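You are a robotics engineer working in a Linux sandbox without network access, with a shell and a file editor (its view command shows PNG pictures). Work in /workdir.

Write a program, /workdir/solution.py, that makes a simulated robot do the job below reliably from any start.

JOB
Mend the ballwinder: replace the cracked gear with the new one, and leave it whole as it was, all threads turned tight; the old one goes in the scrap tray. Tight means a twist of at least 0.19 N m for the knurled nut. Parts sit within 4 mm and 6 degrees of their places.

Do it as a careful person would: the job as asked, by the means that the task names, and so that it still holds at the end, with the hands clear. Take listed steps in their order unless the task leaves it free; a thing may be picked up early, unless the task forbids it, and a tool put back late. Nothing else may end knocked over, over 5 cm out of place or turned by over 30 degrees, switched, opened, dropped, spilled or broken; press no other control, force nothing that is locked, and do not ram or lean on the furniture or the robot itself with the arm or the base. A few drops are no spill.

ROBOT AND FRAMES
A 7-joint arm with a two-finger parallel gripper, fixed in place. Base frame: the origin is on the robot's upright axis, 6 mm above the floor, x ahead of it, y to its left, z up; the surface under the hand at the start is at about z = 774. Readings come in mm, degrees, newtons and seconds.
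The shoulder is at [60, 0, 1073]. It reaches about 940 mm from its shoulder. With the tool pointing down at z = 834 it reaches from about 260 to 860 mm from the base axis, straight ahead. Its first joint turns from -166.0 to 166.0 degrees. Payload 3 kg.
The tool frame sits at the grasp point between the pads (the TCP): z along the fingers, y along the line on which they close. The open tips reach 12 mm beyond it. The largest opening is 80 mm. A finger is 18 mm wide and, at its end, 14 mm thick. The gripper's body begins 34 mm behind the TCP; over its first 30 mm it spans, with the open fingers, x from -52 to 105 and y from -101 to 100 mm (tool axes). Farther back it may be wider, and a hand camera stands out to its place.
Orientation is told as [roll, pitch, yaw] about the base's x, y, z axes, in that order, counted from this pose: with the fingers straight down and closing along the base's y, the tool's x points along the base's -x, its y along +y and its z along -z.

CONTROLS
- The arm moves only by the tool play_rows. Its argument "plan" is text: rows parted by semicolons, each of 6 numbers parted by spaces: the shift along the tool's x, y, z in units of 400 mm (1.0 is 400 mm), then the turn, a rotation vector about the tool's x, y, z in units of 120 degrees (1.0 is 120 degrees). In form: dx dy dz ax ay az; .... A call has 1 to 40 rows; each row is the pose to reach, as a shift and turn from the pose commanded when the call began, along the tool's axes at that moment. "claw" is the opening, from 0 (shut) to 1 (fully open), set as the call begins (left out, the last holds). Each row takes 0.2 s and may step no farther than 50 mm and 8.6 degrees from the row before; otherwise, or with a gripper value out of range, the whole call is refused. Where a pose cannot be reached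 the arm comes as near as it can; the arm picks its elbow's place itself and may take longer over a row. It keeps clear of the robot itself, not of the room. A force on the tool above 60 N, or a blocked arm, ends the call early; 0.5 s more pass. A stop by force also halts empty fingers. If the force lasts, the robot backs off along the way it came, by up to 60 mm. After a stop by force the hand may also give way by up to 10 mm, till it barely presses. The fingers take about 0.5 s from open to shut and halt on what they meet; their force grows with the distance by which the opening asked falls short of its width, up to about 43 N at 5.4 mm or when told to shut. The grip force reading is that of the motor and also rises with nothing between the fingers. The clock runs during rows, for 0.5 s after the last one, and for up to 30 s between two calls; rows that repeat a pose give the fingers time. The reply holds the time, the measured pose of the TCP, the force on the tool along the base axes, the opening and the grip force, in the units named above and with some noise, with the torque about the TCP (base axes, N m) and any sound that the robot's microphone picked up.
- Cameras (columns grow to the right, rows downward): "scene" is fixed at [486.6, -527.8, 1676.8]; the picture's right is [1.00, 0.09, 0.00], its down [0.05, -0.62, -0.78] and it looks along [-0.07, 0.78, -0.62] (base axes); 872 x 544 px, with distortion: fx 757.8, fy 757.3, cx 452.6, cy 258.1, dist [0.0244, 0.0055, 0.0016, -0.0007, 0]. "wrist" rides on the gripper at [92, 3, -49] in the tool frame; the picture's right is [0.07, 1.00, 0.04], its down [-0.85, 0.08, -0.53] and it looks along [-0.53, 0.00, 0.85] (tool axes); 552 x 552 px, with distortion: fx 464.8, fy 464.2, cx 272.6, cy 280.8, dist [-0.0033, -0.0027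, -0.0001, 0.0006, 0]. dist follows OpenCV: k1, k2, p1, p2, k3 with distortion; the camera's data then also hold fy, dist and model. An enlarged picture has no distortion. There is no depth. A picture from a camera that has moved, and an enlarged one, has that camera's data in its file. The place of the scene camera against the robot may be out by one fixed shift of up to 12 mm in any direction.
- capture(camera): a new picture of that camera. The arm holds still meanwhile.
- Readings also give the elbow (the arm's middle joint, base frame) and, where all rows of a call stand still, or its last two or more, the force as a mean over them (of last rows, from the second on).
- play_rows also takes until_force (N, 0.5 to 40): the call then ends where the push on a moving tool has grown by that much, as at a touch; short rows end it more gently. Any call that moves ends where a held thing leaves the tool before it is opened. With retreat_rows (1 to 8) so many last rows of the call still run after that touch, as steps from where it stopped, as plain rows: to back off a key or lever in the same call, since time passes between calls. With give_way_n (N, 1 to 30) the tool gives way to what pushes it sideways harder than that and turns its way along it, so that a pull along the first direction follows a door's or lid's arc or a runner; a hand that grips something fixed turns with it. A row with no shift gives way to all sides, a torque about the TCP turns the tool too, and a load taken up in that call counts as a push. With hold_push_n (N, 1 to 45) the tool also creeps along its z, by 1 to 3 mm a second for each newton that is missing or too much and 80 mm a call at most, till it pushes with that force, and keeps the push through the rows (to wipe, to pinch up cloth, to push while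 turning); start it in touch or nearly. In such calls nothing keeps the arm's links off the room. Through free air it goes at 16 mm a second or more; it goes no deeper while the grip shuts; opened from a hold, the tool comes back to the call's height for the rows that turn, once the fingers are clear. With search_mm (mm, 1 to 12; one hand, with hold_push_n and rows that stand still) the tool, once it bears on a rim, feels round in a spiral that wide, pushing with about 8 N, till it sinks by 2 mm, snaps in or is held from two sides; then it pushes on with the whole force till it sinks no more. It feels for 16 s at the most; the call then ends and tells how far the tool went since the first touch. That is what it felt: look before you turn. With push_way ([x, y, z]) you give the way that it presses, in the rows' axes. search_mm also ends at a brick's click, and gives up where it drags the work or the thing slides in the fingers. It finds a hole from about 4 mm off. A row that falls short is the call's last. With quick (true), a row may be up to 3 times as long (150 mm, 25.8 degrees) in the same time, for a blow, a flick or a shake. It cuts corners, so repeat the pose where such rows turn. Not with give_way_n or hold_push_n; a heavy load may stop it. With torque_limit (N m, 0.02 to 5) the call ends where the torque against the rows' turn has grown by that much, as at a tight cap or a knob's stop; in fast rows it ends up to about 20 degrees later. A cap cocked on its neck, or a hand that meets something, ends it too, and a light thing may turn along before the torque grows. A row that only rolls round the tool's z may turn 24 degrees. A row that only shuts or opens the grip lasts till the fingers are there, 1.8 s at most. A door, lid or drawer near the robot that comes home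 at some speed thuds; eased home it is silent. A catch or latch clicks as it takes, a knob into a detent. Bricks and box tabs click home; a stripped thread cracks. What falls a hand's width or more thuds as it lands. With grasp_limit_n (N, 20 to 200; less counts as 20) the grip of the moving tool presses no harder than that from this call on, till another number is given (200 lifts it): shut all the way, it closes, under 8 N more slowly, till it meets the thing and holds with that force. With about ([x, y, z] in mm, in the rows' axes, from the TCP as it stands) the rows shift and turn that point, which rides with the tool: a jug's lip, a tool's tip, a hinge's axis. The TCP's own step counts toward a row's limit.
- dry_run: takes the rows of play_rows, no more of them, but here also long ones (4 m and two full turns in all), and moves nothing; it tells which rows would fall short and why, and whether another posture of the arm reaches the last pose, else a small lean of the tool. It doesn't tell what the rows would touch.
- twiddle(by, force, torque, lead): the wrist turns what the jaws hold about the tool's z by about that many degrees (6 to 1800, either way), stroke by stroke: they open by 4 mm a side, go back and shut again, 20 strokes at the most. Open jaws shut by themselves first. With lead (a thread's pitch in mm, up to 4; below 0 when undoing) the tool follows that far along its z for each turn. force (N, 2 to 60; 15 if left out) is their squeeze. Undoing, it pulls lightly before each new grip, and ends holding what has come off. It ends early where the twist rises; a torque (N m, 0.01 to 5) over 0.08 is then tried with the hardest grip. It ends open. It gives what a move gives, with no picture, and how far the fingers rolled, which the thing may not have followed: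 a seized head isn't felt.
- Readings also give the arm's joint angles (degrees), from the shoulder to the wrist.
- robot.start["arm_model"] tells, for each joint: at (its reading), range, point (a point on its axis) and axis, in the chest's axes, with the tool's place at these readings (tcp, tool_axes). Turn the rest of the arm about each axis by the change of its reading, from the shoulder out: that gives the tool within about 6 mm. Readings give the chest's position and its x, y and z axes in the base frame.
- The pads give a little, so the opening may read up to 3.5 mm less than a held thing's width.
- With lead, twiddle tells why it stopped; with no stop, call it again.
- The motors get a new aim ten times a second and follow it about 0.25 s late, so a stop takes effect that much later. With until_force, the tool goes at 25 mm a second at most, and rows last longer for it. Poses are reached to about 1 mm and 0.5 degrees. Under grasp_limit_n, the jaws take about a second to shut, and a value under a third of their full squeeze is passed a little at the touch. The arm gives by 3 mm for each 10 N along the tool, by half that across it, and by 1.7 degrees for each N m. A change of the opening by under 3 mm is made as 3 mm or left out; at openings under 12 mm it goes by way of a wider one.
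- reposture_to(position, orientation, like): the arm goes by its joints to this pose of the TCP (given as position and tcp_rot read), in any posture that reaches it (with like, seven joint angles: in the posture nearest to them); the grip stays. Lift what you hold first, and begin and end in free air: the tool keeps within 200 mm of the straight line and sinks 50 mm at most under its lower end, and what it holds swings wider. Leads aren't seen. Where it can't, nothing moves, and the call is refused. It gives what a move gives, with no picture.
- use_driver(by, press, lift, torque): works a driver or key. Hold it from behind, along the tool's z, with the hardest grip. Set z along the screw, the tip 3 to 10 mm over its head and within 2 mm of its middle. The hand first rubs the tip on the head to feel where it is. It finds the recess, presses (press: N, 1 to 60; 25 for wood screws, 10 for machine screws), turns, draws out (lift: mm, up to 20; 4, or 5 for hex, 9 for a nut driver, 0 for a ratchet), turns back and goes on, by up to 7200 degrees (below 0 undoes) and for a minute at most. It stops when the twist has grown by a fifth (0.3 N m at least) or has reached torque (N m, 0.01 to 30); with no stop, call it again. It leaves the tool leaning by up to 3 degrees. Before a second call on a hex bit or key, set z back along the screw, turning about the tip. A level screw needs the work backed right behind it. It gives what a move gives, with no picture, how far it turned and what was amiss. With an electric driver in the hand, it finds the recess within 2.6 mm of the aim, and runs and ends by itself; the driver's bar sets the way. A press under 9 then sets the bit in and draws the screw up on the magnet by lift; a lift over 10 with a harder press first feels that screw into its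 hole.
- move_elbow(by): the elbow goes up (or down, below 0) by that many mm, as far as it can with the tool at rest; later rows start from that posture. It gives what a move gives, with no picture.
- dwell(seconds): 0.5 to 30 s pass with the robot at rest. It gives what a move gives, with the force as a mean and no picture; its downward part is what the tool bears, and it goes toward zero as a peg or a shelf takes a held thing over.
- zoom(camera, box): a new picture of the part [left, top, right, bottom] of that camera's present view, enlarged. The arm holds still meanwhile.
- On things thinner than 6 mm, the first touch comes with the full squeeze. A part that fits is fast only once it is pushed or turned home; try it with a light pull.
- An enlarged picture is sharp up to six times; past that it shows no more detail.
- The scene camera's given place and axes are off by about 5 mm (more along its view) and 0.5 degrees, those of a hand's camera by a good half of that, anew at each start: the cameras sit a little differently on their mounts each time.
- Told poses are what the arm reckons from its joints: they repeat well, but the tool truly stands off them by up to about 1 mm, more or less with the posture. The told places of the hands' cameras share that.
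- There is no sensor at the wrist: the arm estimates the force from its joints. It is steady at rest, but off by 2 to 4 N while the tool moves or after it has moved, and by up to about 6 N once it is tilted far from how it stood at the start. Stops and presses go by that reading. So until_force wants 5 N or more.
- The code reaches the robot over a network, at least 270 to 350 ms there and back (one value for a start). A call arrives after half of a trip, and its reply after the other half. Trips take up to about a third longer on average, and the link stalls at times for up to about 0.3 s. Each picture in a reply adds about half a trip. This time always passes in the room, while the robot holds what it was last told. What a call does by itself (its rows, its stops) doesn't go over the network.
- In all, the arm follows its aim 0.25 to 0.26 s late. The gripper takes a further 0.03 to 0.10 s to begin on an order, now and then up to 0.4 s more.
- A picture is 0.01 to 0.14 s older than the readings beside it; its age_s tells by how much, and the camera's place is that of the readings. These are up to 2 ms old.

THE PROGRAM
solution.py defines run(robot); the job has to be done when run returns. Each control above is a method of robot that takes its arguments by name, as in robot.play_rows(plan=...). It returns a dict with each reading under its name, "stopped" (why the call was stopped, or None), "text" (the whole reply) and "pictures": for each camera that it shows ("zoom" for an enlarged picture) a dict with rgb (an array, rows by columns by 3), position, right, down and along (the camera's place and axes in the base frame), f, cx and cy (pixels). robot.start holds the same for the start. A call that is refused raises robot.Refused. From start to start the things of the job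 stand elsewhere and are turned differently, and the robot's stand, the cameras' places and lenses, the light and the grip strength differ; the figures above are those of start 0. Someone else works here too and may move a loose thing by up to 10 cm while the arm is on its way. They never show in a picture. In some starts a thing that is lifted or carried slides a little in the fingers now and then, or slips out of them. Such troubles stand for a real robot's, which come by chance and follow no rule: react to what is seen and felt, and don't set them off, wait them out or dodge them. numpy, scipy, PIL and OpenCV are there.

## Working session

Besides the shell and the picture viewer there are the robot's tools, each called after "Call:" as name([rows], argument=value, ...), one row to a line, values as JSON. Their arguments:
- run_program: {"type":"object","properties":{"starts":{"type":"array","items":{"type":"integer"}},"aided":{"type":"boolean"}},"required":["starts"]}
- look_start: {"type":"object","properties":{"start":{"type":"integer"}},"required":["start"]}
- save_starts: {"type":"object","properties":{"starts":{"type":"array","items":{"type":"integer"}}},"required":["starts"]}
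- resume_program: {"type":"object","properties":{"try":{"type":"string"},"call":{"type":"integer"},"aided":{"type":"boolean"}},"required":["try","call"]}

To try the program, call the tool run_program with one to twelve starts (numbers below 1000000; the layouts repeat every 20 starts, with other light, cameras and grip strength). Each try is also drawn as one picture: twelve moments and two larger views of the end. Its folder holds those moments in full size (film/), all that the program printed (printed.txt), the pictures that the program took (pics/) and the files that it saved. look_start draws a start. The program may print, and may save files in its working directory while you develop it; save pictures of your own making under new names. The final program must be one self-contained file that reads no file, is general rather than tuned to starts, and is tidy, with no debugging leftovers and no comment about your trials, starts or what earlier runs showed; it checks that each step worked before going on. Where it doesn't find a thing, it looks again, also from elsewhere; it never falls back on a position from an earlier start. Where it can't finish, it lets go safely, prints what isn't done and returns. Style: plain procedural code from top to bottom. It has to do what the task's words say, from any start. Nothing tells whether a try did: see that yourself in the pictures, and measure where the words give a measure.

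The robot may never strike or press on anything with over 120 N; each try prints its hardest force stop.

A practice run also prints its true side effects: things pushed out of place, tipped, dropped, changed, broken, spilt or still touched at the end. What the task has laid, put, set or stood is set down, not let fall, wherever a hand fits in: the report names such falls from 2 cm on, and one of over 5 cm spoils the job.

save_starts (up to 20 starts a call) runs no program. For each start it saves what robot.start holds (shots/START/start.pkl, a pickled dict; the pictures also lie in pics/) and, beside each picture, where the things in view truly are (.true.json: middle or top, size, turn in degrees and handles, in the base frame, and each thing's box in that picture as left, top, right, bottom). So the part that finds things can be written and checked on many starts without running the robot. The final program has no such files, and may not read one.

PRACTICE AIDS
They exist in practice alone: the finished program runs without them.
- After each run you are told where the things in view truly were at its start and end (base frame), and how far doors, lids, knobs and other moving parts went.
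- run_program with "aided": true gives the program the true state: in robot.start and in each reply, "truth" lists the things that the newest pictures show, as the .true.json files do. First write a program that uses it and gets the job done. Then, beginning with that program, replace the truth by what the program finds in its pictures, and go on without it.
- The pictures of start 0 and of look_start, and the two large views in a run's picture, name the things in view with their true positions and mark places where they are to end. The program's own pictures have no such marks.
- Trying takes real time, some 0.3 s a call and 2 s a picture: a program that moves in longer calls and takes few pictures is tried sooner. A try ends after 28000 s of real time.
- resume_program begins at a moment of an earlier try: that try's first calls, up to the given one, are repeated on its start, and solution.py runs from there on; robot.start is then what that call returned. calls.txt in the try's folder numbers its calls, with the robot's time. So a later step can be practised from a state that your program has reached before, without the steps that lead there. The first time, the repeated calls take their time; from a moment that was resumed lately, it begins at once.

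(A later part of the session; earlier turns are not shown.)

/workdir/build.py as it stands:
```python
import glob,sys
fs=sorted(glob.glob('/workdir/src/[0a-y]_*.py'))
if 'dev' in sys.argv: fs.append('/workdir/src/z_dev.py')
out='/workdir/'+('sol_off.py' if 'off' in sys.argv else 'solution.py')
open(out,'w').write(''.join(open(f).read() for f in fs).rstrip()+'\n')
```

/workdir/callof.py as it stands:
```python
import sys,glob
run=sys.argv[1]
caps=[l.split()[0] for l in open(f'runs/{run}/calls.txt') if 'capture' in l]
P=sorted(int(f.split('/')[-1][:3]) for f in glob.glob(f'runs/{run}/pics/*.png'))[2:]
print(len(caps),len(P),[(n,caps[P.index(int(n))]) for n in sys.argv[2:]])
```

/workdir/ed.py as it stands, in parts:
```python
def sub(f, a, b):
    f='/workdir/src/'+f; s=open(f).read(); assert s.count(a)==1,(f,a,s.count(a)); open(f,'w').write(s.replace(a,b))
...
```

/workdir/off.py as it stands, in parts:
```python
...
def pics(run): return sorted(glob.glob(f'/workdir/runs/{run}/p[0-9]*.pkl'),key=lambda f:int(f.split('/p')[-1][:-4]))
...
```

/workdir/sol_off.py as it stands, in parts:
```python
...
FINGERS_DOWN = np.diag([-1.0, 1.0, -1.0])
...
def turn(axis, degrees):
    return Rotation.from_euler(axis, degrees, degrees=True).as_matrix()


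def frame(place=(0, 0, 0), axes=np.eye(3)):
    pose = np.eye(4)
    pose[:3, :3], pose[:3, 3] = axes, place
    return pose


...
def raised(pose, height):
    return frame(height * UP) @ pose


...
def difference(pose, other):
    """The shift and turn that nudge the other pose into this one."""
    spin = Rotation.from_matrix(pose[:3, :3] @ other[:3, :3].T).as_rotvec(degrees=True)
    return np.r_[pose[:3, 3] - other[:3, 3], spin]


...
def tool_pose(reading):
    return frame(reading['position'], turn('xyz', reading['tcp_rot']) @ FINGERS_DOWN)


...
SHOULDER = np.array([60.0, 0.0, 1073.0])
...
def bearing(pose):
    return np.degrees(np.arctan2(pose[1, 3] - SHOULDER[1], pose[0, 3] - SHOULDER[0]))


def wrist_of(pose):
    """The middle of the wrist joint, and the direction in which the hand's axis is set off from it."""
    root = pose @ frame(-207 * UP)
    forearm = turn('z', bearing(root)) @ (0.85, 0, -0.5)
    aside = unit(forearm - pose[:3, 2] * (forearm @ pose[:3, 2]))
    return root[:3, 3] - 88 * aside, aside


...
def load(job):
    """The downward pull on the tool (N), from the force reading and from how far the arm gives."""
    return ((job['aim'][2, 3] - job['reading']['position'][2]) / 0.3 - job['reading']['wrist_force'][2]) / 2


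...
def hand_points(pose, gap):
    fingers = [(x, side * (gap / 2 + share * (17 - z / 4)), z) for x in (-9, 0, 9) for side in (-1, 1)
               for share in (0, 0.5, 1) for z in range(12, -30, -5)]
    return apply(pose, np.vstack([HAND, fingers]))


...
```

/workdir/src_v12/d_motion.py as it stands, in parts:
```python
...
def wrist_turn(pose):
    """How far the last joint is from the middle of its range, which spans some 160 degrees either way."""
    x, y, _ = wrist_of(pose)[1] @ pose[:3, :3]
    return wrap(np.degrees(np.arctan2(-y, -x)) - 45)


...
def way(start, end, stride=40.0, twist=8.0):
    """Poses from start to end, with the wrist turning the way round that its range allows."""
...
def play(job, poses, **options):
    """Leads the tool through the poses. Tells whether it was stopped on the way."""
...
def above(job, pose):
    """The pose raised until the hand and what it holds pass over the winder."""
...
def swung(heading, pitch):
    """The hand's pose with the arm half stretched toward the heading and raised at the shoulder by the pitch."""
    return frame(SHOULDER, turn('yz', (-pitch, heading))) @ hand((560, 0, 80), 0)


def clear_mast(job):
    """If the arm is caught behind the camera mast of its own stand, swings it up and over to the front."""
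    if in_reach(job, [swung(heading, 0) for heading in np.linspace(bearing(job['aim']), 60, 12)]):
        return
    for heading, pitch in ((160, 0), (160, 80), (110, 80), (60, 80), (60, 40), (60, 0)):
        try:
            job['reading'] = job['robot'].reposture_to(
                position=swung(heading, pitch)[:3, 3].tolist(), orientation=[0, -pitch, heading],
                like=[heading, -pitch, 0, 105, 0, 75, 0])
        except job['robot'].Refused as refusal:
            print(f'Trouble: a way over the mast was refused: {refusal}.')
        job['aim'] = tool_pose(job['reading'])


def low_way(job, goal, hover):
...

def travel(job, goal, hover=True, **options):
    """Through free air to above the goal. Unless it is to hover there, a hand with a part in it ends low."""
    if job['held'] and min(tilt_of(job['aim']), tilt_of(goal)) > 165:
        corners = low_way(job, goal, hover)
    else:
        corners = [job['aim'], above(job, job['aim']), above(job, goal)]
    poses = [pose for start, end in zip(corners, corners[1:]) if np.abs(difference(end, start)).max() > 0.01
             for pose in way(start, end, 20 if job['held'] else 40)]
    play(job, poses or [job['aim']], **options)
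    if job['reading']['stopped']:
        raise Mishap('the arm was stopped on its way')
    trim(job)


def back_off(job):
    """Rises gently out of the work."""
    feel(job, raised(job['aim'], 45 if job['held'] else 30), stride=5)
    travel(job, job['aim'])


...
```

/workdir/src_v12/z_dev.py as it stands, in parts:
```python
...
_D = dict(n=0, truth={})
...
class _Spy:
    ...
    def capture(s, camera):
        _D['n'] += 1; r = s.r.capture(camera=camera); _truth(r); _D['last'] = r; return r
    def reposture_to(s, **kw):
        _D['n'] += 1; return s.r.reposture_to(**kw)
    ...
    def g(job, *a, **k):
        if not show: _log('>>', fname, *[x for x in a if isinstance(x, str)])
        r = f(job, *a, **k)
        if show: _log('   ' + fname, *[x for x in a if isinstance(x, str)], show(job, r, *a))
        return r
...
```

View /workdir/v/a.png

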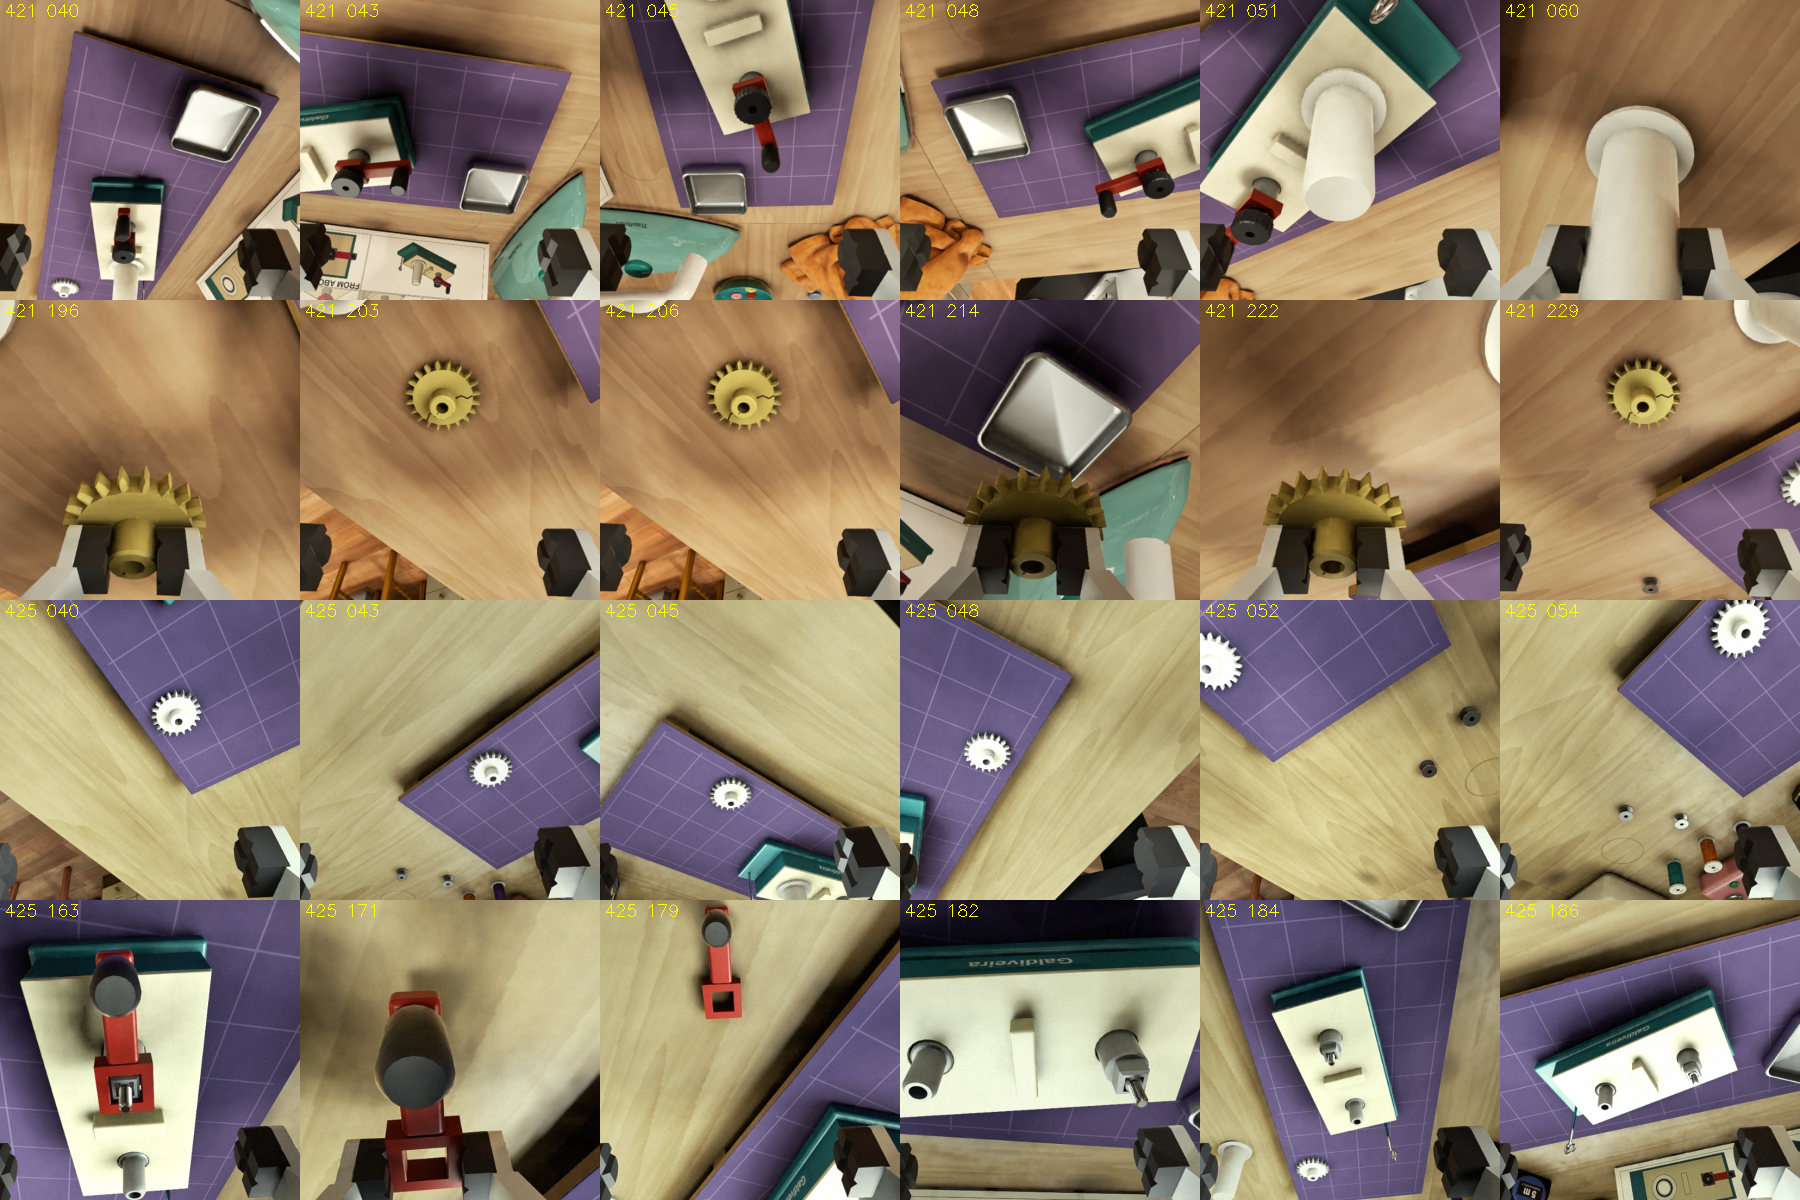

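```bash
cd /workdir && python3 build.py dev && cat >> solution.py <<'E'

def carry_out(job, *a):
    p = job['where']['tray']
    print('tray', p[:3, 3].round(1), 'size %.2f' % np.linalg.norm(p[:3, 0]), 'board z %.1f' % job['board'][2, 3], 'gear', job['where']['new gear'][:3, 3].round(1))
    return False
E
cat ty.py | head -30
```

```text
# tray scan test on all runs with pkl
from off import *
import re
runs=sorted(glob.glob('/workdir/runs/*/log.txt'),reverse=True)
seen=set()
sel=sys.argv[1:]
for lg in runs:
    r=os.path.dirname(lg); st=r.split('start')[-1]
    L=open(lg).read().split('\n')
    if '>> seek tray' not in L or st in seen: continue
    if r.split('/')[-1]<'026': continue
    if sel and st not in sel: continue
    i=L.index('>> seek tray'); ns=[int(l.split()[0]) for l in L[i:] if 'picture' in l][:4]
    if len(ns)<4 or not os.path.exists(f'{r}/p{ns[-1]:03d}.pkl'): continue
    try:
        D=[P(f'{r}/p{n:03d}.pkl') for n in ns]
        job=D[-1][0]; job.setdefault('failed',[]); job.setdefault('astray',None); views=[d[1] for d in D]
        T={}
        for d in D: T.update(d[2])
        if 'scrap tray' not in T: continue
        keep={}
        S.best_of=lambda fits,b=best_of: (keep.__setitem__('f',list(fits)),b(keep['f']))[1]
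        t=time.time(); q,p=S.scan(job,views,'tray',apply(job['board'],(-200,0,0)),False)
    except Exception as e:
        print(r,'err',repr(e)); continue
    seen.add(st)
    c=np.array(T['scrap tray']['centre'][:2])
    good=[f for f in keep['f'] if np.linalg.norm(f[1][:2,3]-c)<6]; bad=[f for f in keep['f'] if np.linalg.norm(f[1][:2,3]-c)>25]
    g,b=best_of(good),best_of(bad)
    bodies=obstacles(job,'tray')
```

Call:
run_program(starts=[421,425], aided=true)

```text
start 421: the program ran to its end; ended at 111 s after 42 calls; force stops 0; side effects: none; picture: runs/064_start421/film.png
truly, at the start (base frame, mm): ballwinder base middle [491.0, 290.0, 852.0], turned -34.0 degrees; large gear middle [439.0, 325.0, 853.0], turned -34.0 degrees; new gear middle [577.0, 78.0, 821.0], turned 115.0 degrees; gear cover middle [481.0, 297.0, 857.0], turned -34.0 degrees; winding spool middle [522.0, 269.0, 894.0], turned -34.0 degrees; crank middle [420.0, 339.0, 890.0], turned 146.0 degrees; knurled nut middle [439.0, 325.0, 890.0], turned -34.0 degrees; scrap top [375.0, 484.0, 814.0], turned 130.0 degrees; small orange t-shirt middle [84.0, 498.0, 818.0], its own corners (two of the hem, then the upper outer ends) [[137.0, 438.0, 788.0], [86.0, 490.0, 788.0], [132.0, 597.0, 787.0], [58.0, 407.0, 787.0]], the middle of its top edge [51.0, 578.0, 791.0], 20% lying open; scrap tray middle [375.0, 484.0, 820.0], turned 130.0 degrees; iron heat dial middle [395.0, 660.0, 865.0], turned to 0.0 degrees (shut 0.0, open 270.0)
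truly, at the end (base frame, mm): ballwinder base middle [491.0, 290.0, 852.0], turned -34.0 degrees; large gear middle [439.0, 325.0, 853.0], turned -34.0 degrees; new gear middle [577.0, 78.0, 821.0], turned 115.0 degrees; gear cover middle [481.0, 297.0, 857.0], turned -34.0 degrees; winding spool middle [522.0, 269.0, 894.0], turned -34.0 degrees; crank middle [420.0, 339.0, 890.0], turned 146.0 degrees; knurled nut middle [439.0, 325.0, 890.0], turned -34.0 degrees; scrap top [375.0, 484.0, 814.0], turned 130.0 degrees; scrap tray middle [375.0, 484.0, 820.0], turned 130.0 degrees; ballwinder leaflet middle [683.0, 518.0, 919.0], turned -52.0 degrees; iron heat dial middle [395.0, 660.0, 865.0], turned to 0.0 degrees (shut 0.0, open 270.0); iron middle [383.0, 651.0, 862.0], turned 38.0 degrees; purple project board middle [505.0, 253.0, 798.0], turned -49.0 degrees; starch bottle trigger middle [834.0, 328.0, 966.0], turned to -0.0 degrees (shut 0.0, open 20.0)
truly, parts that move: iron heat dial turns from 0 (shut) to 270 (open) degrees: 0 at the start, 0 to 0 on the way, 0 at the end; starch bottle trigger turns from 0 (shut) to 20 (open) degrees: -0 at the start, -0 to -0 on the way, -0 at the end
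scale 1.035 true 1.039 err [-0.9  0.8  0.1] yaw -0.2 mount [ 0.5 -2.  -0.3  0.  -0.2 -0.1] board [-1.  0.] -0.5 [618. 228.] [616.0, 226.0, 24.0]
tray [374.2 485.2 810.8] size 0.90 board z 810.1 gear [576.2  79.2 809.8]
Not done: park the spool, park the nut, park the crank, park the cover, scrap the old gear, mount the new gear, mount the cover, mount the spool, mount the crank, fasten the nut.

start 425: the program ran to its end; ended at 149 s after 51 calls; force stops 0; side effects: none; picture: runs/064_start425/film.png
truly, at the start (base frame, mm): ballwinder base middle [552.0, 344.0, 835.0], turned -35.0 degrees; large gear middle [504.0, 378.0, 836.0], turned -35.0 degrees; new gear middle [648.0, 149.0, 805.0], turned -153.0 degrees; gear cover middle [542.0, 351.0, 840.0], turned -35.0 degrees; winding spool middle [581.0, 324.0, 875.0], turned -35.0 degrees; crank middle [485.0, 391.0, 871.0], turned 145.0 degrees; knurled nut middle [504.0, 378.0, 871.0], turned -35.0 degrees; scrap top [447.0, 515.0, 799.0], turned 12.0 degrees; small orange t-shirt middle [118.0, 555.0, 803.0], its own corners (two of the hem, then the upper outer ends) [[177.0, 503.0, 773.0], [120.0, 547.0, 773.0], [152.0, 659.0, 773.0], [103.0, 462.0, 773.0]], the middle of its top edge [74.0, 630.0, 777.0], 20% lying open; scrap tray middle [447.0, 515.0, 805.0], turned 12.0 degrees; iron heat dial middle [405.0, 756.0, 851.0], turned to 0.0 degrees (shut 0.0, open 270.0); iron middle [394.0, 745.0, 847.0], turned 45.0 degrees
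truly, at the end (base frame, mm): ballwinder base middle [552.0, 344.0, 835.0], turned -35.0 degrees; large gear middle [504.0, 378.0, 836.0], turned -35.0 degrees; new gear middle [648.0, 149.0, 805.0], turned -153.0 degrees; gear cover middle [542.0, 351.0, 840.0], turned -35.0 degrees; winding spool middle [581.0, 324.0, 875.0], turned -35.0 degrees; crank middle [485.0, 391.0, 871.0], turned 145.0 degrees; knurled nut middle [504.0, 378.0, 871.0], turned -35.0 degrees; scrap top [447.0, 515.0, 799.0], turned 12.0 degrees; scrap tray middle [447.0, 515.0, 805.0], turned 12.0 degrees; purple project board middle [581.0, 325.0, 783.0], turned -46.0 degrees; ballwinder leaflet middle [709.0, 652.0, 904.0], turned -45.0 degrees; starch bottle trigger middle [898.0, 477.0, 952.0], turned to -0.0 degrees (shut 0.0, open 20.0); iron heat dial middle [405.0, 756.0, 851.0], turned to 0.0 degrees (shut 0.0, open 270.0); iron middle [394.0, 745.0, 847.0], turned 45.0 degrees; starch bottle middle [926.0, 463.0, 884.0], turned -27.0 degrees
truly, parts that move: iron heat dial turns from 0 (shut) to 270 (open) degrees: 0 at the start, 0 to 0 on the way, 0 at the end; starch bottle trigger turns from 0 (shut) to 20 (open) degrees: -0 at the start, -0 to -0 on the way, -0 at the end; bobbin winder start key slides from 0 (shut) to 2 (open) mm: -0 at the start, -0 to -0 on the way, -0 at the end
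scale 0.987 true 0.983 err [ 0.6  0.6 -0.1] yaw -0.1 mount [ 2.4  1.2 -2.5 -0.3 -0.1 -0.2] board [-0.  1.] -0.1 [590. 228.] [585.0, 225.0, 23.0]
tray [446.6 515.8 794.8] size 1.00 board z 794.9 gear [649.  150.5 794.7]
Not done: park the spool, park the nut, park the crank, park the cover, scrap the old gear, mount the new gear, mount the cover, mount the spool, mount the crank, fasten the nut.
```

```bash
cd /workdir && python3 callof.py 063_start421 188 214; python3 callof.py 063_start425 217 241; sed -n 157,168p runs/063_start421/calls.txt | tr '\n' ';'; cat > solution.py <<'E'
def run(robot):
    r = robot.start
    print(r['stopped'], r['text'][:700])
    print([(t['name'], t['centre'], t.get('foot_top_z'), t.get('tilt'), t.get('size')) for t in r['truth'] if 'centre' in t and ('crack' in t['name'] or 'tray' in t['name'])])
    robot.capture(camera='wrist')
    robot.capture(camera='scene')
E
```

```text
54 54 [('188', '157'), ('214', '181')]
71 71 [('217', '187'), ('241', '209')]
157 357.6 s capture;158 359.3 s play_rows;159 361.9 s play_rows;160 362.9 s play_rows;161 363.3 s dry_run;162 372.3 s play_rows;163 374.3 s play_rows;164 374.6 s capture;165 378.7 s play_rows;166 379.9 s play_rows;167 381.5 s play_rows;168 383.5 s play_rows;
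```

Call:
resume_program(try="063_start421", call=158, aided=true)

```text
start 421: the program ran to its end; ended at 360 s after 2 calls; force stops 0; side effects: ww cracked is still touched; picture: runs/065_start421/film.png
truly, at the start (base frame, mm): ballwinder base middle [491.0, 290.0, 852.0], turned -34.0 degrees; large gear middle [439.0, 325.0, 853.0], turned -34.0 degrees; new gear middle [577.0, 78.0, 821.0], turned 115.0 degrees; gear cover middle [481.0, 297.0, 857.0], turned -34.0 degrees; winding spool middle [522.0, 269.0, 894.0], turned -34.0 degrees; crank middle [420.0, 339.0, 890.0], turned 146.0 degrees; knurled nut middle [439.0, 325.0, 890.0], turned -34.0 degrees; scrap top [375.0, 484.0, 814.0], turned 130.0 degrees; small orange t-shirt middle [84.0, 498.0, 818.0], its own corners (two of the hem, then the upper outer ends) [[137.0, 438.0, 788.0], [86.0, 490.0, 788.0], [132.0, 597.0, 787.0], [58.0, 407.0, 787.0]], the middle of its top edge [51.0, 578.0, 791.0], 20% lying open; scrap tray middle [375.0, 484.0, 820.0], turned 130.0 degrees; iron heat dial middle [395.0, 660.0, 865.0], turned to 0.0 degrees (shut 0.0, open 270.0)
truly, at the end (base frame, mm): ballwinder base middle [491.0, 291.0, 852.0], turned -34.0 degrees; large gear middle [439.0, 326.0, 853.0], turned -32.0 degrees; small gear middle [522.0, 270.0, 852.0], turned -34.0 degrees; new gear middle [577.0, 79.0, 821.0], turned 115.0 degrees; gear cover middle [364.0, 125.0, 794.0], turned -50.0 degrees; winding spool middle [451.0, 16.0, 827.0], turned -64.0 degrees; crank middle [240.0, 261.0, 805.0], turned 162.0 degrees; cracked gear middle [383.0, 473.0, 921.0], turned -49.0 degrees; scrap top [375.0, 485.0, 814.0], turned 130.0 degrees; scrap tray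 middle [375.0, 485.0, 820.0], turned 130.0 degrees; iron heat dial middle [395.0, 660.0, 865.0], turned to 0.0 degrees (shut 0.0, open 270.0); iron middle [383.0, 651.0, 862.0], turned 38.0 degrees; purple project board middle [505.0, 254.0, 798.0], turned -50.0 degrees; ballwinder leaflet middle [683.0, 518.0, 919.0], turned -52.0 degrees; small orange t-shirt middle [84.0, 498.0, 818.0], its own corners (two of the hem, then the upper outer ends) [[137.0, 438.0, 788.0], [86.0, 490.0, 788.0], [132.0, 597.0, 787.0], [58.0, 407.0, 787.0]], the middle of its top edge [51.0, 578.0, 791.0], 20% lying open; iron plug middle [573.0, 876.0, 896.0], turned -52.0 degrees
truly, parts that move: iron heat dial turns from 0 (shut) to 270 (open) degrees: 0 at the start, 0 to 0 on the way, 0 at the end; starch bottle trigger turns from 0 (shut) to 20 (open) degrees: -0 at the start, -0 to -0 on the way, -0 at the end
None time: 359.3
position: [382.3, 472.7, 931.0]
tcp_rot: [0.1, -0.2, -13.3]
wrist_force: [-0.9, 0.4, -0.2]
ft_torque: [0.16, -0.03, -0.08]
gripper_width: 16.8
grasp_force: 36.8
joint angles: [163.7, -69.9, -91.4, 116.1, -72.6, 80.1, 111.3]
elbow: [369.1, -4.0, 1180.2]
out of reach, approached as far as the arm can: row 1 (row 1: joint 1 at its end (1 is at the shoulder); short by 5.0 mm and 0.0 degrees)
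joints allow a turn about the tool's z of: [0.0, -320.0]
chest position: [-0.1, 0.1, 1073.1]
chest axes: [[1.0, 0.0, 0.0], [0.0, 1.0, 0.0], [0.0, 0.0, 1.0]]
[('scrap tray', [375.0, 485.0, 820.0], [810.0, 831.0], 0, [79.0, 79.0, 21.0])]
```

Call:
resume_program(try="063_start425", call=188, aided=true)

```text
start 425: the program ran to its end; ended at 458 s after 2 calls; force stops 0; side effects: ww cracked is still touched; picture: runs/066_start425/film.png
truly, at the start (base frame, mm): ballwinder base middle [552.0, 344.0, 835.0], turned -35.0 degrees; large gear middle [504.0, 378.0, 836.0], turned -35.0 degrees; new gear middle [648.0, 149.0, 805.0], turned -153.0 degrees; gear cover middle [542.0, 351.0, 840.0], turned -35.0 degrees; winding spool middle [581.0, 324.0, 875.0], turned -35.0 degrees; crank middle [485.0, 391.0, 871.0], turned 145.0 degrees; knurled nut middle [504.0, 378.0, 871.0], turned -35.0 degrees; scrap top [447.0, 515.0, 799.0], turned 12.0 degrees; small orange t-shirt middle [118.0, 555.0, 803.0], its own corners (two of the hem, then the upper outer ends) [[177.0, 503.0, 773.0], [120.0, 547.0, 773.0], [152.0, 659.0, 773.0], [103.0, 462.0, 773.0]], the middle of its top edge [74.0, 630.0, 777.0], 20% lying open; scrap tray middle [447.0, 515.0, 805.0], turned 12.0 degrees; iron heat dial middle [405.0, 756.0, 851.0], turned to 0.0 degrees (shut 0.0, open 270.0); iron middle [394.0, 745.0, 847.0], turned 45.0 degrees
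truly, at the end (base frame, mm): ballwinder base middle [552.0, 344.0, 835.0], turned -35.0 degrees; large gear middle [503.0, 377.0, 836.0], turned -35.0 degrees; small gear middle [581.0, 324.0, 835.0], turned -35.0 degrees; gear cover middle [427.0, 205.0, 779.0], turned -46.0 degrees; winding spool middle [541.0, 86.0, 810.0], turned -61.0 degrees; crank middle [316.0, 320.0, 789.0], turned 164.0 degrees; knurled nut middle [260.0, 377.0, 780.0], turned -30.0 degrees; cracked gear middle [481.0, 460.0, 901.0], turned -3.0 degrees; scrap top [447.0, 516.0, 799.0], turned 12.0 degrees; scrap tray middle [447.0, 516.0, 805.0], turned 12.0 degrees; purple project board middle [581.0, 325.0, 783.0], turned -46.0 degrees; ballwinder leaflet middle [709.0, 652.0, 904.0], turned -45.0 degrees; iron heat dial middle [405.0, 756.0, 851.0], turned to 0.0 degrees (shut 0.0, open 270.0); iron middle [394.0, 745.0, 847.0], turned 45.0 degrees; starch bottle trigger middle [898.0, 477.0, 952.0], turned to -0.0 degrees (shut 0.0, open 20.0)
truly, parts that move: iron heat dial turns from 0 (shut) to 270 (open) degrees: 0 at the start, 0 to 0 on the way, 0 at the end; starch bottle trigger turns from 0 (shut) to 20 (open) degrees: -0 at the start, -0 to -0 on the way, -0 at the end; bobbin winder start key slides from 0 (shut) to 2 (open) mm: -0 at the start, -0 to -0 on the way, -0 at the end; sewing machine needle bar slides from 0 (shut) to 24 (open) mm: 0 at the start, 0 to 0 on the way, 0 at the end; sewing machine presser bar slides from 0 (shut) to 12 (open) mm: 12 at the start, 12 to 12 on the way, 12 at the end; sewing machine presser foot slides from 0 (shut) to 5 (open) mm: -0 at the start, -0 to -0 on the way, -0 at the end
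None time: 456.8
position: [482.0, 460.7, 911.3]
tcp_rot: [-0.1, -0.1, 32.6]
wrist_force: [0.5, 0.0, 1.6]
ft_torque: [0.05, -0.02, 0.01]
gripper_width: 15.8
grasp_force: 31.4
joint angles: [163.8, -78.9, -91.5, 104.4, -79.7, 85.8, 55.1]
elbow: [381.1, -7.1, 1132.1]
out of reach, approached as far as the arm can: row 1 (row 1: joint 1 at its end (1 is at the shoulder); short by 4.0 mm and 1.0 degrees)
joints allow a turn about the tool's z of: [60.0, -260.0]
chest position: [-0.0, 0.1, 1072.8]
chest axes: [[1.0, 0.0, 0.0], [0.0, 1.0, 0.0], [0.0, 0.0, 1.0]]
[('scrap tray', [447.0, 516.0, 805.0], [795.0, 814.0], 0, [82.0, 82.0, 19.0])]
```

```bash
cd /workdir && cat > el.py <<'E'
from off import *
for run in sys.argv[1:]:
    out=[]; last=None
    for f in pics(run):
        job=pickle.load(open(f,'rb'))['job']; r=job['reading']; q=r['joint angles']
        side=(turn('z',-bearing(frame(wrist_of(tool_pose(r))[0])))@(np.array(r['elbow'])-SHOULDER))[1]
        if last is None or abs(side-last)>30:
            out.append(f"{f.split('/p')[-1][:-4]}:{side:.0f}({q[0]:.0f},{q[1]:.0f},{q[2]:.0f})"); last=side
    print(run,*out)
E
python3 el.py 059_start301 059_start305 059_start300 054_start210 054_start211 054_start212 054_start214 054_start217 064_start421 064_start425
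```

```text
059_start301 002:1(46,-18,1) 005:-38(44,-32,-11) 007:1(38,-4,5) 021:-204(44,-55,-36) 023:23(44,11,-26) 025:-25(44,-9,-31) 027:15(38,5,-38) 034:-32(71,-21,-16) 038:35(80,13,-35) 047:-15(62,-3,-61) 054:-89(50,-21,-51) 057:4(53,3,-12) 128:61(29,-26,27) 131:-11(20,8,15) 145:24(18,-25,10) 148:-16(14,9,20) 216:70(31,-33,24) 222:-2(14,0,26) 233:88(38,-30,33) 239:1(9,-0,31)
059_start305 002:13(70,-9,15) 005:-30(53,-16,-20) 007:16(59,12,-16) 019:-44(58,-49,-8) 021:-137(50,-35,-42) 023:66(53,33,-36) 025:22(45,9,-30) 034:-9(70,-5,-18) 036:22(66,10,-27) 058:61(75,22,-36) 104:-2(61,14,1) 167:38(33,24,-20) 183:-5(42,-4,-13)
059_start300 002:6(38,-28,2) 015:-31(24,24,19) 020:18(50,-28,6) 022:-34(36,-19,-19) 024:30(43,30,-17) 030:-20(13,44,13) 111:-69(35,23,29) 118:-19(29,6,38) 136:24(44,-12,21) 140:-10(56,-10,-10) 199:20(32,25,-10) 280:-12(38,21,8)
054_start210 002:0(73,-8,0) 007:35(65,27,-22) 013:-2(37,28,1) 023:43(47,47,-30) 029:-6(19,40,4) 032:30(76,30,-18) 038:-19(45,43,13) 057:32(60,32,-16) 100:-42(44,23,18) 110:15(53,32,-7) 155:-16(51,47,8) 169:17(40,23,-11) 175:-19(14,39,12) 186:37(56,37,-18) 227:4(70,3,-16) 233:37(63,30,-19) 251:3(72,4,-8) 268:42(65,31,-22)
054_start211 002:-3(-58,-8,-4) 005:45(-42,-20,23) 007:-5(-45,2,35) 011:26(-47,-8,36) 015:-14(-43,6,26) 019:47(-10,-49,8) 021:-64(-21,-27,-23) 023:24(-17,23,-16) 116:-17(-37,7,27) 130:81(-36,-26,36) 132:-28(-43,11,28) 146:35(-48,-17,22) 148:-33(-44,13,28) 185:23(-41,-16,15) 191:-18(-34,10,20) 203:16(-27,-11,15)
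054_start212 002:75(71,-26,30) 005:8(67,-11,7) 015:-38(51,25,22) 019:42(76,-49,7) 021:-37(64,-19,-20) 023:24(74,42,-15) 029:-20(43,43,13) 047:20(59,20,-10) 103:-20(80,11,14) 110:25(74,-10,25) 113:-12(72,20,7) 151:-51(70,28,25) 162:-20(48,28,10) 209:46(52,-15,32) 215:-34(56,17,24) 225:57(66,-19,33) 231:-48(47,18,33) 334:-17(70,22,9)
054_start214 002:1(42,-18,1) 021:-120(46,-36,-34) 023:51(47,32,-30) 025:14(40,7,-23) 148:-27(41,28,14) 159:4(16,20,-3)
054_start217 002:-2(-12,-38,-1) 019:33(6,-48,6) 021:-165(-9,-49,-32) 023:8(-4,12,-9) 109:-30(7,12,19) 116:28(-0,-9,31) 119:-15(-14,8,18) 133:42(-16,-13,33) 135:-19(-24,9,22) 149:34(-28,-16,23) 151:-24(-30,9,28) 157:-68(-16,26,35) 168:-28(-43,16,19) 183:34(-27,-16,23) 189:-24(-31,9,29) 200:9(-46,-5,16) 216:90(-24,-24,43) 222:-18(-42,5,46) 224:-53(-37,15,40) 238:16(18,12,-14) 496:-80(27,-30,-29) 498:-44(50,-9,-65) 500:76(36,24,-47) 503:235(87,51,-89)
064_start421 002:5(77,-23,2) 005:-125(66,-42,-30) 007:-12(62,-7,-18) 011:-43(70,-13,-35) 013:-7(71,-2,-46) 015:38(73,12,-40) 019:-104(84,-51,-17) 021:-296(66,-76,-43) 023:-74(137,-16,-112) 025:-165(85,-33,-70) 027:-209(105,-50,-89) 029:-169(136,-62,-96) 032:-41(126,-9,-60) 034:-207(116,-46,-59) 036:-251(133,-57,-78) 038:-207(164,-58,-91)
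064_start425 002:1(80,-4,3) 005:-49(64,-17,-30) 007:19(64,11,-22) 019:-74(64,-50,-13) 021:-155(58,-36,-48) 023:80(61,31,-44) 025:31(54,10,-40) 034:-105(72,-22,-61) 036:-154(105,-34,-98) 041:-201(164,-47,-92) 043:-263(143,-61,-78) 047:-205(164,-63,-92)
```

```bash
cd /workdir && cat > el2.py <<'E'
from off import *
st=pickle.load(open(sorted(glob.glob('shots/*/start.pkl'))[0],'rb')); M=st['arm_model']; J=M['joints']
print([j['range'] for j in J])
def fk(q):
    T=np.eye(4)
    for j,a in zip(J,q):
        R=Rotation.from_rotvec(np.array(j['axis'])*(a-j['at']),degrees=True).as_matrix(); p=np.array(j['point'])
        T=T@frame(p-R@p,R)
    return frame((0,0,1073))@T@frame(M['tcp'],np.array(M['tool_axes']).T)
def nominal(q):
    P0=fk(q); like=np.array([bearing(P0),0,0,q[3],0,q[5],q[6]])
    return least_squares(lambda x:np.r_[difference(fk(x),P0)*30,(x-like)*0.1],like).x
def dev(q):
    q=np.array(q,float); g=nominal(q); P0=fk(q)
    D=np.array([difference(fk(q+(g-q)*s),P0) for s in np.linspace(0,1,21)])
    low=min(hand_points(fk(q+(g-q)*s),80)[:,2].min() for s in np.linspace(0,1,21))-hand_points(P0,80)[:,2].min()
    out=(D[:,:3]@turn('z',bearing(P0))[:,0])
    return f'{q.round().astype(int).tolist()} -> {g.round().astype(int).tolist()} far {np.linalg.norm(D[:,:3],axis=1).max():.0f} out {out.max():.0f} low {low:.0f}'
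if __name__=='__main__':
    for q in ([163.7,-69.9,-91.4,116.1,-72.6,80.1,111.3],[163.8,-78.9,-91.5,104.4,-79.7,85.8,55.1],[76.3,-85.5,-62.3,173.8,-62.2,88.2,30.0]): print(dev(q))
    for run in ('064_start421','064_start425','054_start217','059_start301'):
        for f in pics(run):
            q=pickle.load(open(f,'rb'))['job']['reading']['joint angles']
            if 40<abs(q[2])<70 or abs(q[2])>95: print(f[-17:-4],dev(q))
E
python3 el2.py
```

```text
Traceback (most recent call last):
  File "/workdir/el2.py", line 2, in <module>
    st=pickle.load(open(sorted(glob.glob('shots/*/start.pkl'))[0],'rb')); M=st['arm_model']; J=M['joints']
                                                                                               ~^^^^^^^^^^
KeyError: 'joints'
```

```bash
cd /workdir && python3 - <<'E'
import pickle,glob
st=pickle.load(open(sorted(glob.glob('shots/*/start.pkl'))[0],'rb')); print(str(st['arm_model'])[:330]); print(str(st['arm_model'])[-230:])
E
```

```text
{'at': [60.53, -12.2, 27.89, 125.96, 6.29, 64.97, 85.25], 'range': [[-164.0, 164.0], [-99.0, 99.0], [-164.0, 164.0], [6.0, 174.0], [-164.0, 164.0], [-33.0, 179.0], [-209.0, 119.0]], 'point': [[60.0, 0.0, 0.0], [60.0, 0.0, 0.0], [27.1, -58.1, 308.9], [28.6, 22.9, 324.3], [51.5, 405.0, 236.2], [51.5, 405.0, 236.2], [58.8, 492.7, 1
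, [-0.9965, 0.0835, 0.0005], [-0.0005, 0.0003, -1.0]], 'slides': [False, False, False, False, False, False, False], 'tcp': [58.8, 492.7, 29.3], 'tool_axes': [[-1.0, 0.0007, 0.0005], [0.0007, 1.0, 0.0003], [-0.0005, 0.0003, -1.0]]}
```

```bash
cd /workdir && sed -i "s/J=M\['joints'\]/J=[{k:M[k][i] for k in ('at','range','point','axis')} for i in range(7)]/; /^print(\[j/d" el2.py && python3 el2.py
```

```text
[164, -70, -91, 116, -73, 80, 111] -> [51, 14, 5, 122, -2, 44, 70] far 328 out 7 low 0
[164, -79, -92, 104, -80, 86, 55] -> [42, 24, 6, 110, -4, 46, 17] far 454 out 10 low -0
[76, -86, -62, 174, -62, 88, 30] -> [32, -53, -11, 179, -11, 53, -9] far 31 out 0 low -0
start421/p013 [71, -2, -46, 123, -2, 58, -100] -> [25, -1, 0, 123, 0, 58, -101] far 2 out 0 low 0
start421/p015 [73, 12, -40, 118, 9, 54, -168] -> [34, 9, 0, 118, 0, 53, -161] far 7 out 0 low -7
start421/p021 [66, -76, -43, 139, -43, 106, -2] -> [0, -45, -9, 143, -6, 81, -45] far 50 out 0 low -0
start421/p023 [137, -16, -112, 116, -18, 59, 108] -> [21, 7, 1, 116, 0, 57, 96] far 95 out 1 low -0
start421/p025 [85, -33, -70, 135, -35, 63, 32] -> [12, -11, -2, 137, 0, 54, 5] far 58 out 0 low 0
start421/p029 [136, -62, -96, 82, -62, 88, -129] -> [4, 27, 4, 87, -2, 67, -157] far 451 out 0 low -0
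start421/p032 [126, -9, -60, 130, -9, 55, 105] -> [65, -4, 0, 130, 0, 54, 98] far 12 out 1 low 0
start421/p034 [116, -46, -59, 146, -42, 68, 38] -> [57, -23, -5, 149, -3, 54, 7] far 43 out 0 low -0
start425/p021 [58, -36, -48, 128, -26, 79, -23] -> [2, -23, -3, 130, -1, 73, -45] far 30 out 0 low -0
start425/p023 [61, 31, -44, 93, 23, 66, 81] -> [26, 24, -2, 94, 1, 62, 94] far 21 out 0 low -23
start425/p025 [54, 10, -40, 118, 8, 55, -1] -> [15, 7, 0, 118, 0, 55, 4] far 6 out 0 low -6
start425/p032 [76, 10, -57, 120, 10, 54, 89] -> [21, 5, 0, 121, 0, 54, 96] far 12 out 0 low -13
start425/p034 [72, -22, -61, 139, -24, 55, 22] -> [10, -11, -2, 140, 0, 51, 4] far 27 out 1 low 0
start425/p036 [105, -34, -98, 116, -38, 65, -61] -> [-3, 7, 1, 118, 0, 55, -86] far 161 out 1 low -0
start425/p038 [134, -55, -104, 88, -54, 80, -130] -> [3, 26, 4, 91, -2, 63, -157] far 407 out 0 low 0
start217/p216 [-24, -24, 43, 158, 24, 42, 56] -> [13, -18, 3, 159, 2, 39, 72] far 9 out 2 low -0
start217/p222 [-42, 5, 46, 135, -5, 42, 96] -> [4, 3, 0, 135, 0, 42, 92] far 3 out 0 low -4
start217/p498 [50, -9, -65, 132, -10, 53, -83] -> [-16, -4, 0, 132, 0, 52, -91] far 14 out 1 low -0
start217/p500 [36, 24, -47, 103, 20, 62, -172] -> [-4, 18, -1, 103, 0, 59, -159] far 20 out 0 low -20
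start301/p040 [74, 8, -44, 128, 8, 46, -161] -> [30, 6, 0, 129, 0, 46, -156] far 6 out 0 low -6
start301/p047 [62, -3, -61, 158, -6, 24, -148] -> [2, -1, 0, 158, 0, 24, -153] far 3 out 2 low -0
start301/p054 [50, -21, -51, 155, -25, 41, -135] -> [5, -14, -2, 156, -1, 37, -152] far 13 out 3 low 0
```

```bash
cd /workdir && cat > solution.py <<'E'
import numpy as np
def run(robot):
    r = robot.start
    def show(tag, r): print(tag, r['time'], r['position'], r['tcp_rot'], r['joint angles'], r['elbow'], r['stopped'], [l for l in r['text'].split('\n') if 'reach' in l])
    q0 = np.array(r['joint angles']); pos = [r['position'][0], r['position'][1], r['position'][2] + 30]; rot = [0, 0, r['tcp_rot'][2]]
    goal = q0 * (0, 0, 0, 1, 0, 1, 1); goal[0] = np.degrees(np.arctan2(pos[1], pos[0] - 60))
    path = np.linspace(q0, goal, 6)
    for like in list(path[1:]) + list(path[-2:0:-1]):
        try:
            show('rep', robot.reposture_to(position=pos, orientation=rot, like=like.tolist()))
        except robot.Refused as e:
            print('refused', e)
    show('elbow', robot.move_elbow(by=400))
    show('elbow', robot.move_elbow(by=400))
E
```

```text
(no output)
```

Call:
resume_program(try="063_start421", call=158)

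```text
start 421: the program ran to its end; ended at 380 s after 11 calls; force stops 0; side effects: ww cracked is still touched; picture: runs/067_start421/film.png
truly, at the start (base frame, mm): ballwinder base middle [491.0, 290.0, 852.0], turned -34.0 degrees; large gear middle [439.0, 325.0, 853.0], turned -34.0 degrees; new gear middle [577.0, 78.0, 821.0], turned 115.0 degrees; gear cover middle [481.0, 297.0, 857.0], turned -34.0 degrees; winding spool middle [522.0, 269.0, 894.0], turned -34.0 degrees; crank middle [420.0, 339.0, 890.0], turned 146.0 degrees; knurled nut middle [439.0, 325.0, 890.0], turned -34.0 degrees; scrap top [375.0, 484.0, 814.0], turned 130.0 degrees; small orange t-shirt middle [84.0, 498.0, 818.0], its own corners (two of the hem, then the upper outer ends) [[137.0, 438.0, 788.0], [86.0, 490.0, 788.0], [132.0, 597.0, 787.0], [58.0, 407.0, 787.0]], the middle of its top edge [51.0, 578.0, 791.0], 20% lying open; scrap tray middle [375.0, 484.0, 820.0], turned 130.0 degrees; iron heat dial middle [395.0, 660.0, 865.0], turned to 0.0 degrees (shut 0.0, open 270.0)
truly, at the end (base frame, mm): ballwinder base middle [491.0, 291.0, 852.0], turned -34.0 degrees; large gear middle [439.0, 326.0, 853.0], turned -32.0 degrees; small gear middle [522.0, 270.0, 852.0], turned -34.0 degrees; new gear middle [577.0, 79.0, 821.0], turned 115.0 degrees; gear cover middle [364.0, 125.0, 794.0], turned -50.0 degrees; winding spool middle [451.0, 16.0, 827.0], turned -64.0 degrees; crank middle [240.0, 261.0, 805.0], turned 162.0 degrees; knurled nut middle [187.0, 323.0, 795.0], turned -12.0 degrees; cracked gear middle [383.0, 472.0, 951.0], turned -49.0 degrees; scrap top [375.0, 485.0, 814.0], turned 130.0 degrees; scrap tray middle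 [375.0, 485.0, 820.0], turned 130.0 degrees; iron heat dial middle [395.0, 660.0, 865.0], turned to 0.0 degrees (shut 0.0, open 270.0); iron middle [383.0, 651.0, 862.0], turned 38.0 degrees; purple project board middle [505.0, 254.0, 798.0], turned -50.0 degrees; ballwinder leaflet middle [683.0, 518.0, 919.0], turned -52.0 degrees; small orange t-shirt middle [84.0, 498.0, 818.0], its own corners (two of the hem, then the upper outer ends) [[137.0, 438.0, 788.0], [86.0, 490.0, 788.0], [132.0, 597.0, 787.0], [58.0, 407.0, 787.0]], the middle of its top edge [51.0, 578.0, 791.0], 20% lying open
truly, parts that move: iron heat dial turns from 0 (shut) to 270 (open) degrees: 0 at the start, 0 to 0 on the way, 0 at the end
rep 360.7 [382.7, 472.5, 960.5] [0.0, 0.0, -13.2] [163.4, -54.8, -95.0, 116.1, -59.1, 71.5, 106.0] [335.0, 4.0, 1249.2] None []
rep 364.6 [382.6, 472.8, 961.2] [-0.1, 0.0, -13.0] [70.4, 12.2, -15.1, 120.5, 4.1, 47.9, 65.9] [128.9, 129.1, 1364.9] None []
rep 365.9 [382.5, 472.8, 960.9] [-0.1, 0.0, -13.0] [58.2, 11.8, -2.5, 120.6, 0.6, 47.8, 68.4] [140.2, 121.0, 1366.1] None []
rep 367.4 [382.5, 472.0, 960.6] [-0.2, -0.1, -13.1] [40.6, 12.2, 15.5, 120.6, -4.5, 47.9, 71.9] [155.0, 110.9, 1364.9] None []
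rep 368.9 [382.5, 472.3, 961.0] [-0.2, -0.1, -13.0] [22.6, 14.1, 34.2, 120.4, -10.7, 48.5, 76.1] [173.9, 98.1, 1363.0] None []
rep 370.4 [382.6, 472.3, 960.9] [-0.1, -0.1, -13.0] [39.5, 12.2, 16.6, 120.6, -4.9, 47.9, 72.1] [156.0, 109.9, 1365.1] None []
rep 372.0 [381.8, 473.0, 961.1] [-0.1, 0.0, -13.4] [56.6, 11.7, -0.9, 120.6, 0.2, 47.8, 69.0] [141.1, 119.9, 1366.1] None []
rep 373.3 [382.0, 472.8, 960.8] [-0.1, 0.0, -13.5] [67.2, 12.0, -11.8, 120.6, 3.3, 47.8, 66.9] [131.9, 127.0, 1364.8] None []
rep 377.3 [381.8, 472.7, 960.9] [0.1, 0.2, -13.3] [163.4, -54.9, -94.9, 116.2, -59.1, 71.5, 106.2] [335.0, 4.1, 1248.9] None []
elbow 378.4 [382.0, 472.6, 961.4] [0.1, 0.2, -13.3] [163.5, -52.5, -96.0, 116.4, -57.0, 69.7, 105.2] [329.0, 5.8, 1258.9] None ['out of reach, approached as far as the arm can: row 1']
elbow 379.5 [382.0, 472.6, 961.3] [0.1, 0.2, -13.3] [163.5, -52.5, -96.0, 116.4, -57.1, 69.7, 105.2] [329.0, 5.9, 1258.2] None ['out of reach, approached as far as the arm can: row 1']
```

```bash
cd /workdir && python3 - <<'E'
from ed import *
sub('d_motion.py','''def clear_mast(job):''','''def reposture(job, pose, like):
    orientation = Rotation.from_matrix(pose[:3, :3] @ FINGERS_DOWN).as_euler('xyz', degrees=True)
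    try:
        job['reading'] = job['robot'].reposture_to(position=pose[:3, 3].tolist(), orientation=orientation.tolist(),
                                                   like=[float(angle) for angle in like])
        job['aim'] = tool_pose(job['reading'])
    except job['robot'].Refused as refusal:
        print(f'Trouble: a change of posture was refused: {refusal}.')


def clear_mast(job):''')
sub('d_motion.py','''        try:
            job['reading'] = job['robot'].reposture_to(
                position=swung(heading, pitch)[:3, 3].tolist(), orientation=[0, -pitch, heading],
                like=[heading, -pitch, 0, 105, 0, 75, 0])
        except job['robot'].Refused as refusal:
            print(f'Trouble: a way over the mast was refused: {refusal}.')
        job['aim'] = tool_pose(job['reading'])
''','''        reposture(job, swung(heading, pitch), [heading, -pitch, 0, 105, 0, 75, 0])


def right_elbow(job):
    """Puts the elbow back on top, in steps and high up, since the hand sways meanwhile."""
    high = raised(above(job, job['aim']), 60)
    play(job, way(job['aim'], high, 20))
    angles = job['reading']['joint angles']
    upright = [bearing(frame(wrist_of(high)[0])), 0, 0, angles[3], 0, 180 - angles[3], -45 - wrist_turn(high)]
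    for like in np.linspace(angles, upright, 2 + int(abs(angles[1]) / 25))[1:]:
        reposture(job, high, like)
''')
sub('d_motion.py','''def travel(job, goal, hover=True, **options):
    """Through free air to above the goal. Unless it is to hover there, a hand with a part in it ends low."""
    if job['held'] and''','''def fly(job, goal, hover, **options):
    if job['held'] and''')
sub('d_motion.py','''def back_off(job):''','''def travel(job, goal, hover=True, **options):
    """Through free air to above the goal. Unless it is to hover there, a hand with a part in it ends low. The elbow
    creeps to the side as the arm moves about, and is righted before a joint comes to its end."""
    fly(job, goal, hover, **options)
    if abs(job['reading']['joint angles'][2]) > (65 if job['held'] else 45):
        right_elbow(job)
        fly(job, goal, hover)


def back_off(job):''')
E
python3 - <<'E'
from off import *
for f in pics('059_start300')[:14:2]:
    r=pickle.load(open(f,'rb'))['job']['reading']; p=tool_pose(r); print(r['joint angles'],round(bearing(frame(wrist_of(p)[0]))),round(wrist_turn(p)))
E
sed -n 13,14p src/z_dev.py
```

```text
[38.3, -27.8, 2.0, 135.8, 1.0, 72.0, 39.9] 41 -86
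[41.3, -1.7, -2.0, 115.0, -0.3, 66.6, -1.0] 39 -44
[37.5, 9.9, 1.2, 115.7, 0.1, 54.2, 27.4] 39 -72
[27.2, 16.6, 8.7, 100.6, -2.5, 63.2, -94.5] 35 51
[50.5, -28.4, 5.9, 134.0, 2.7, 74.2, 9.1] 57 -57
[42.6, 30.5, -17.4, 84.7, 9.5, 66.6, 86.4] 29 -137
[16.8, 29.7, -0.9, 84.4, 0.5, 66.2, -81.9] 16 37
    def reposture_to(s, **kw):
        _D['n'] += 1; return s.r.reposture_to(**kw)
```

```bash
cd /workdir && python3 - <<'E'
from ed import *
sub('z_dev.py',"""        _D['n'] += 1; return s.r.reposture_to(**kw)""","""        _D['n'] += 1; r = s.r.reposture_to(**kw); print('rep', _D['n'], [round(a) for a in r['joint angles'][:3]], r['stopped'] or '', end='; '); return r""")
E
awk 'length>120' src/[a-g]*.py; python3 build.py dev; python3 -c "import solution"
```

```text
(no output)
```

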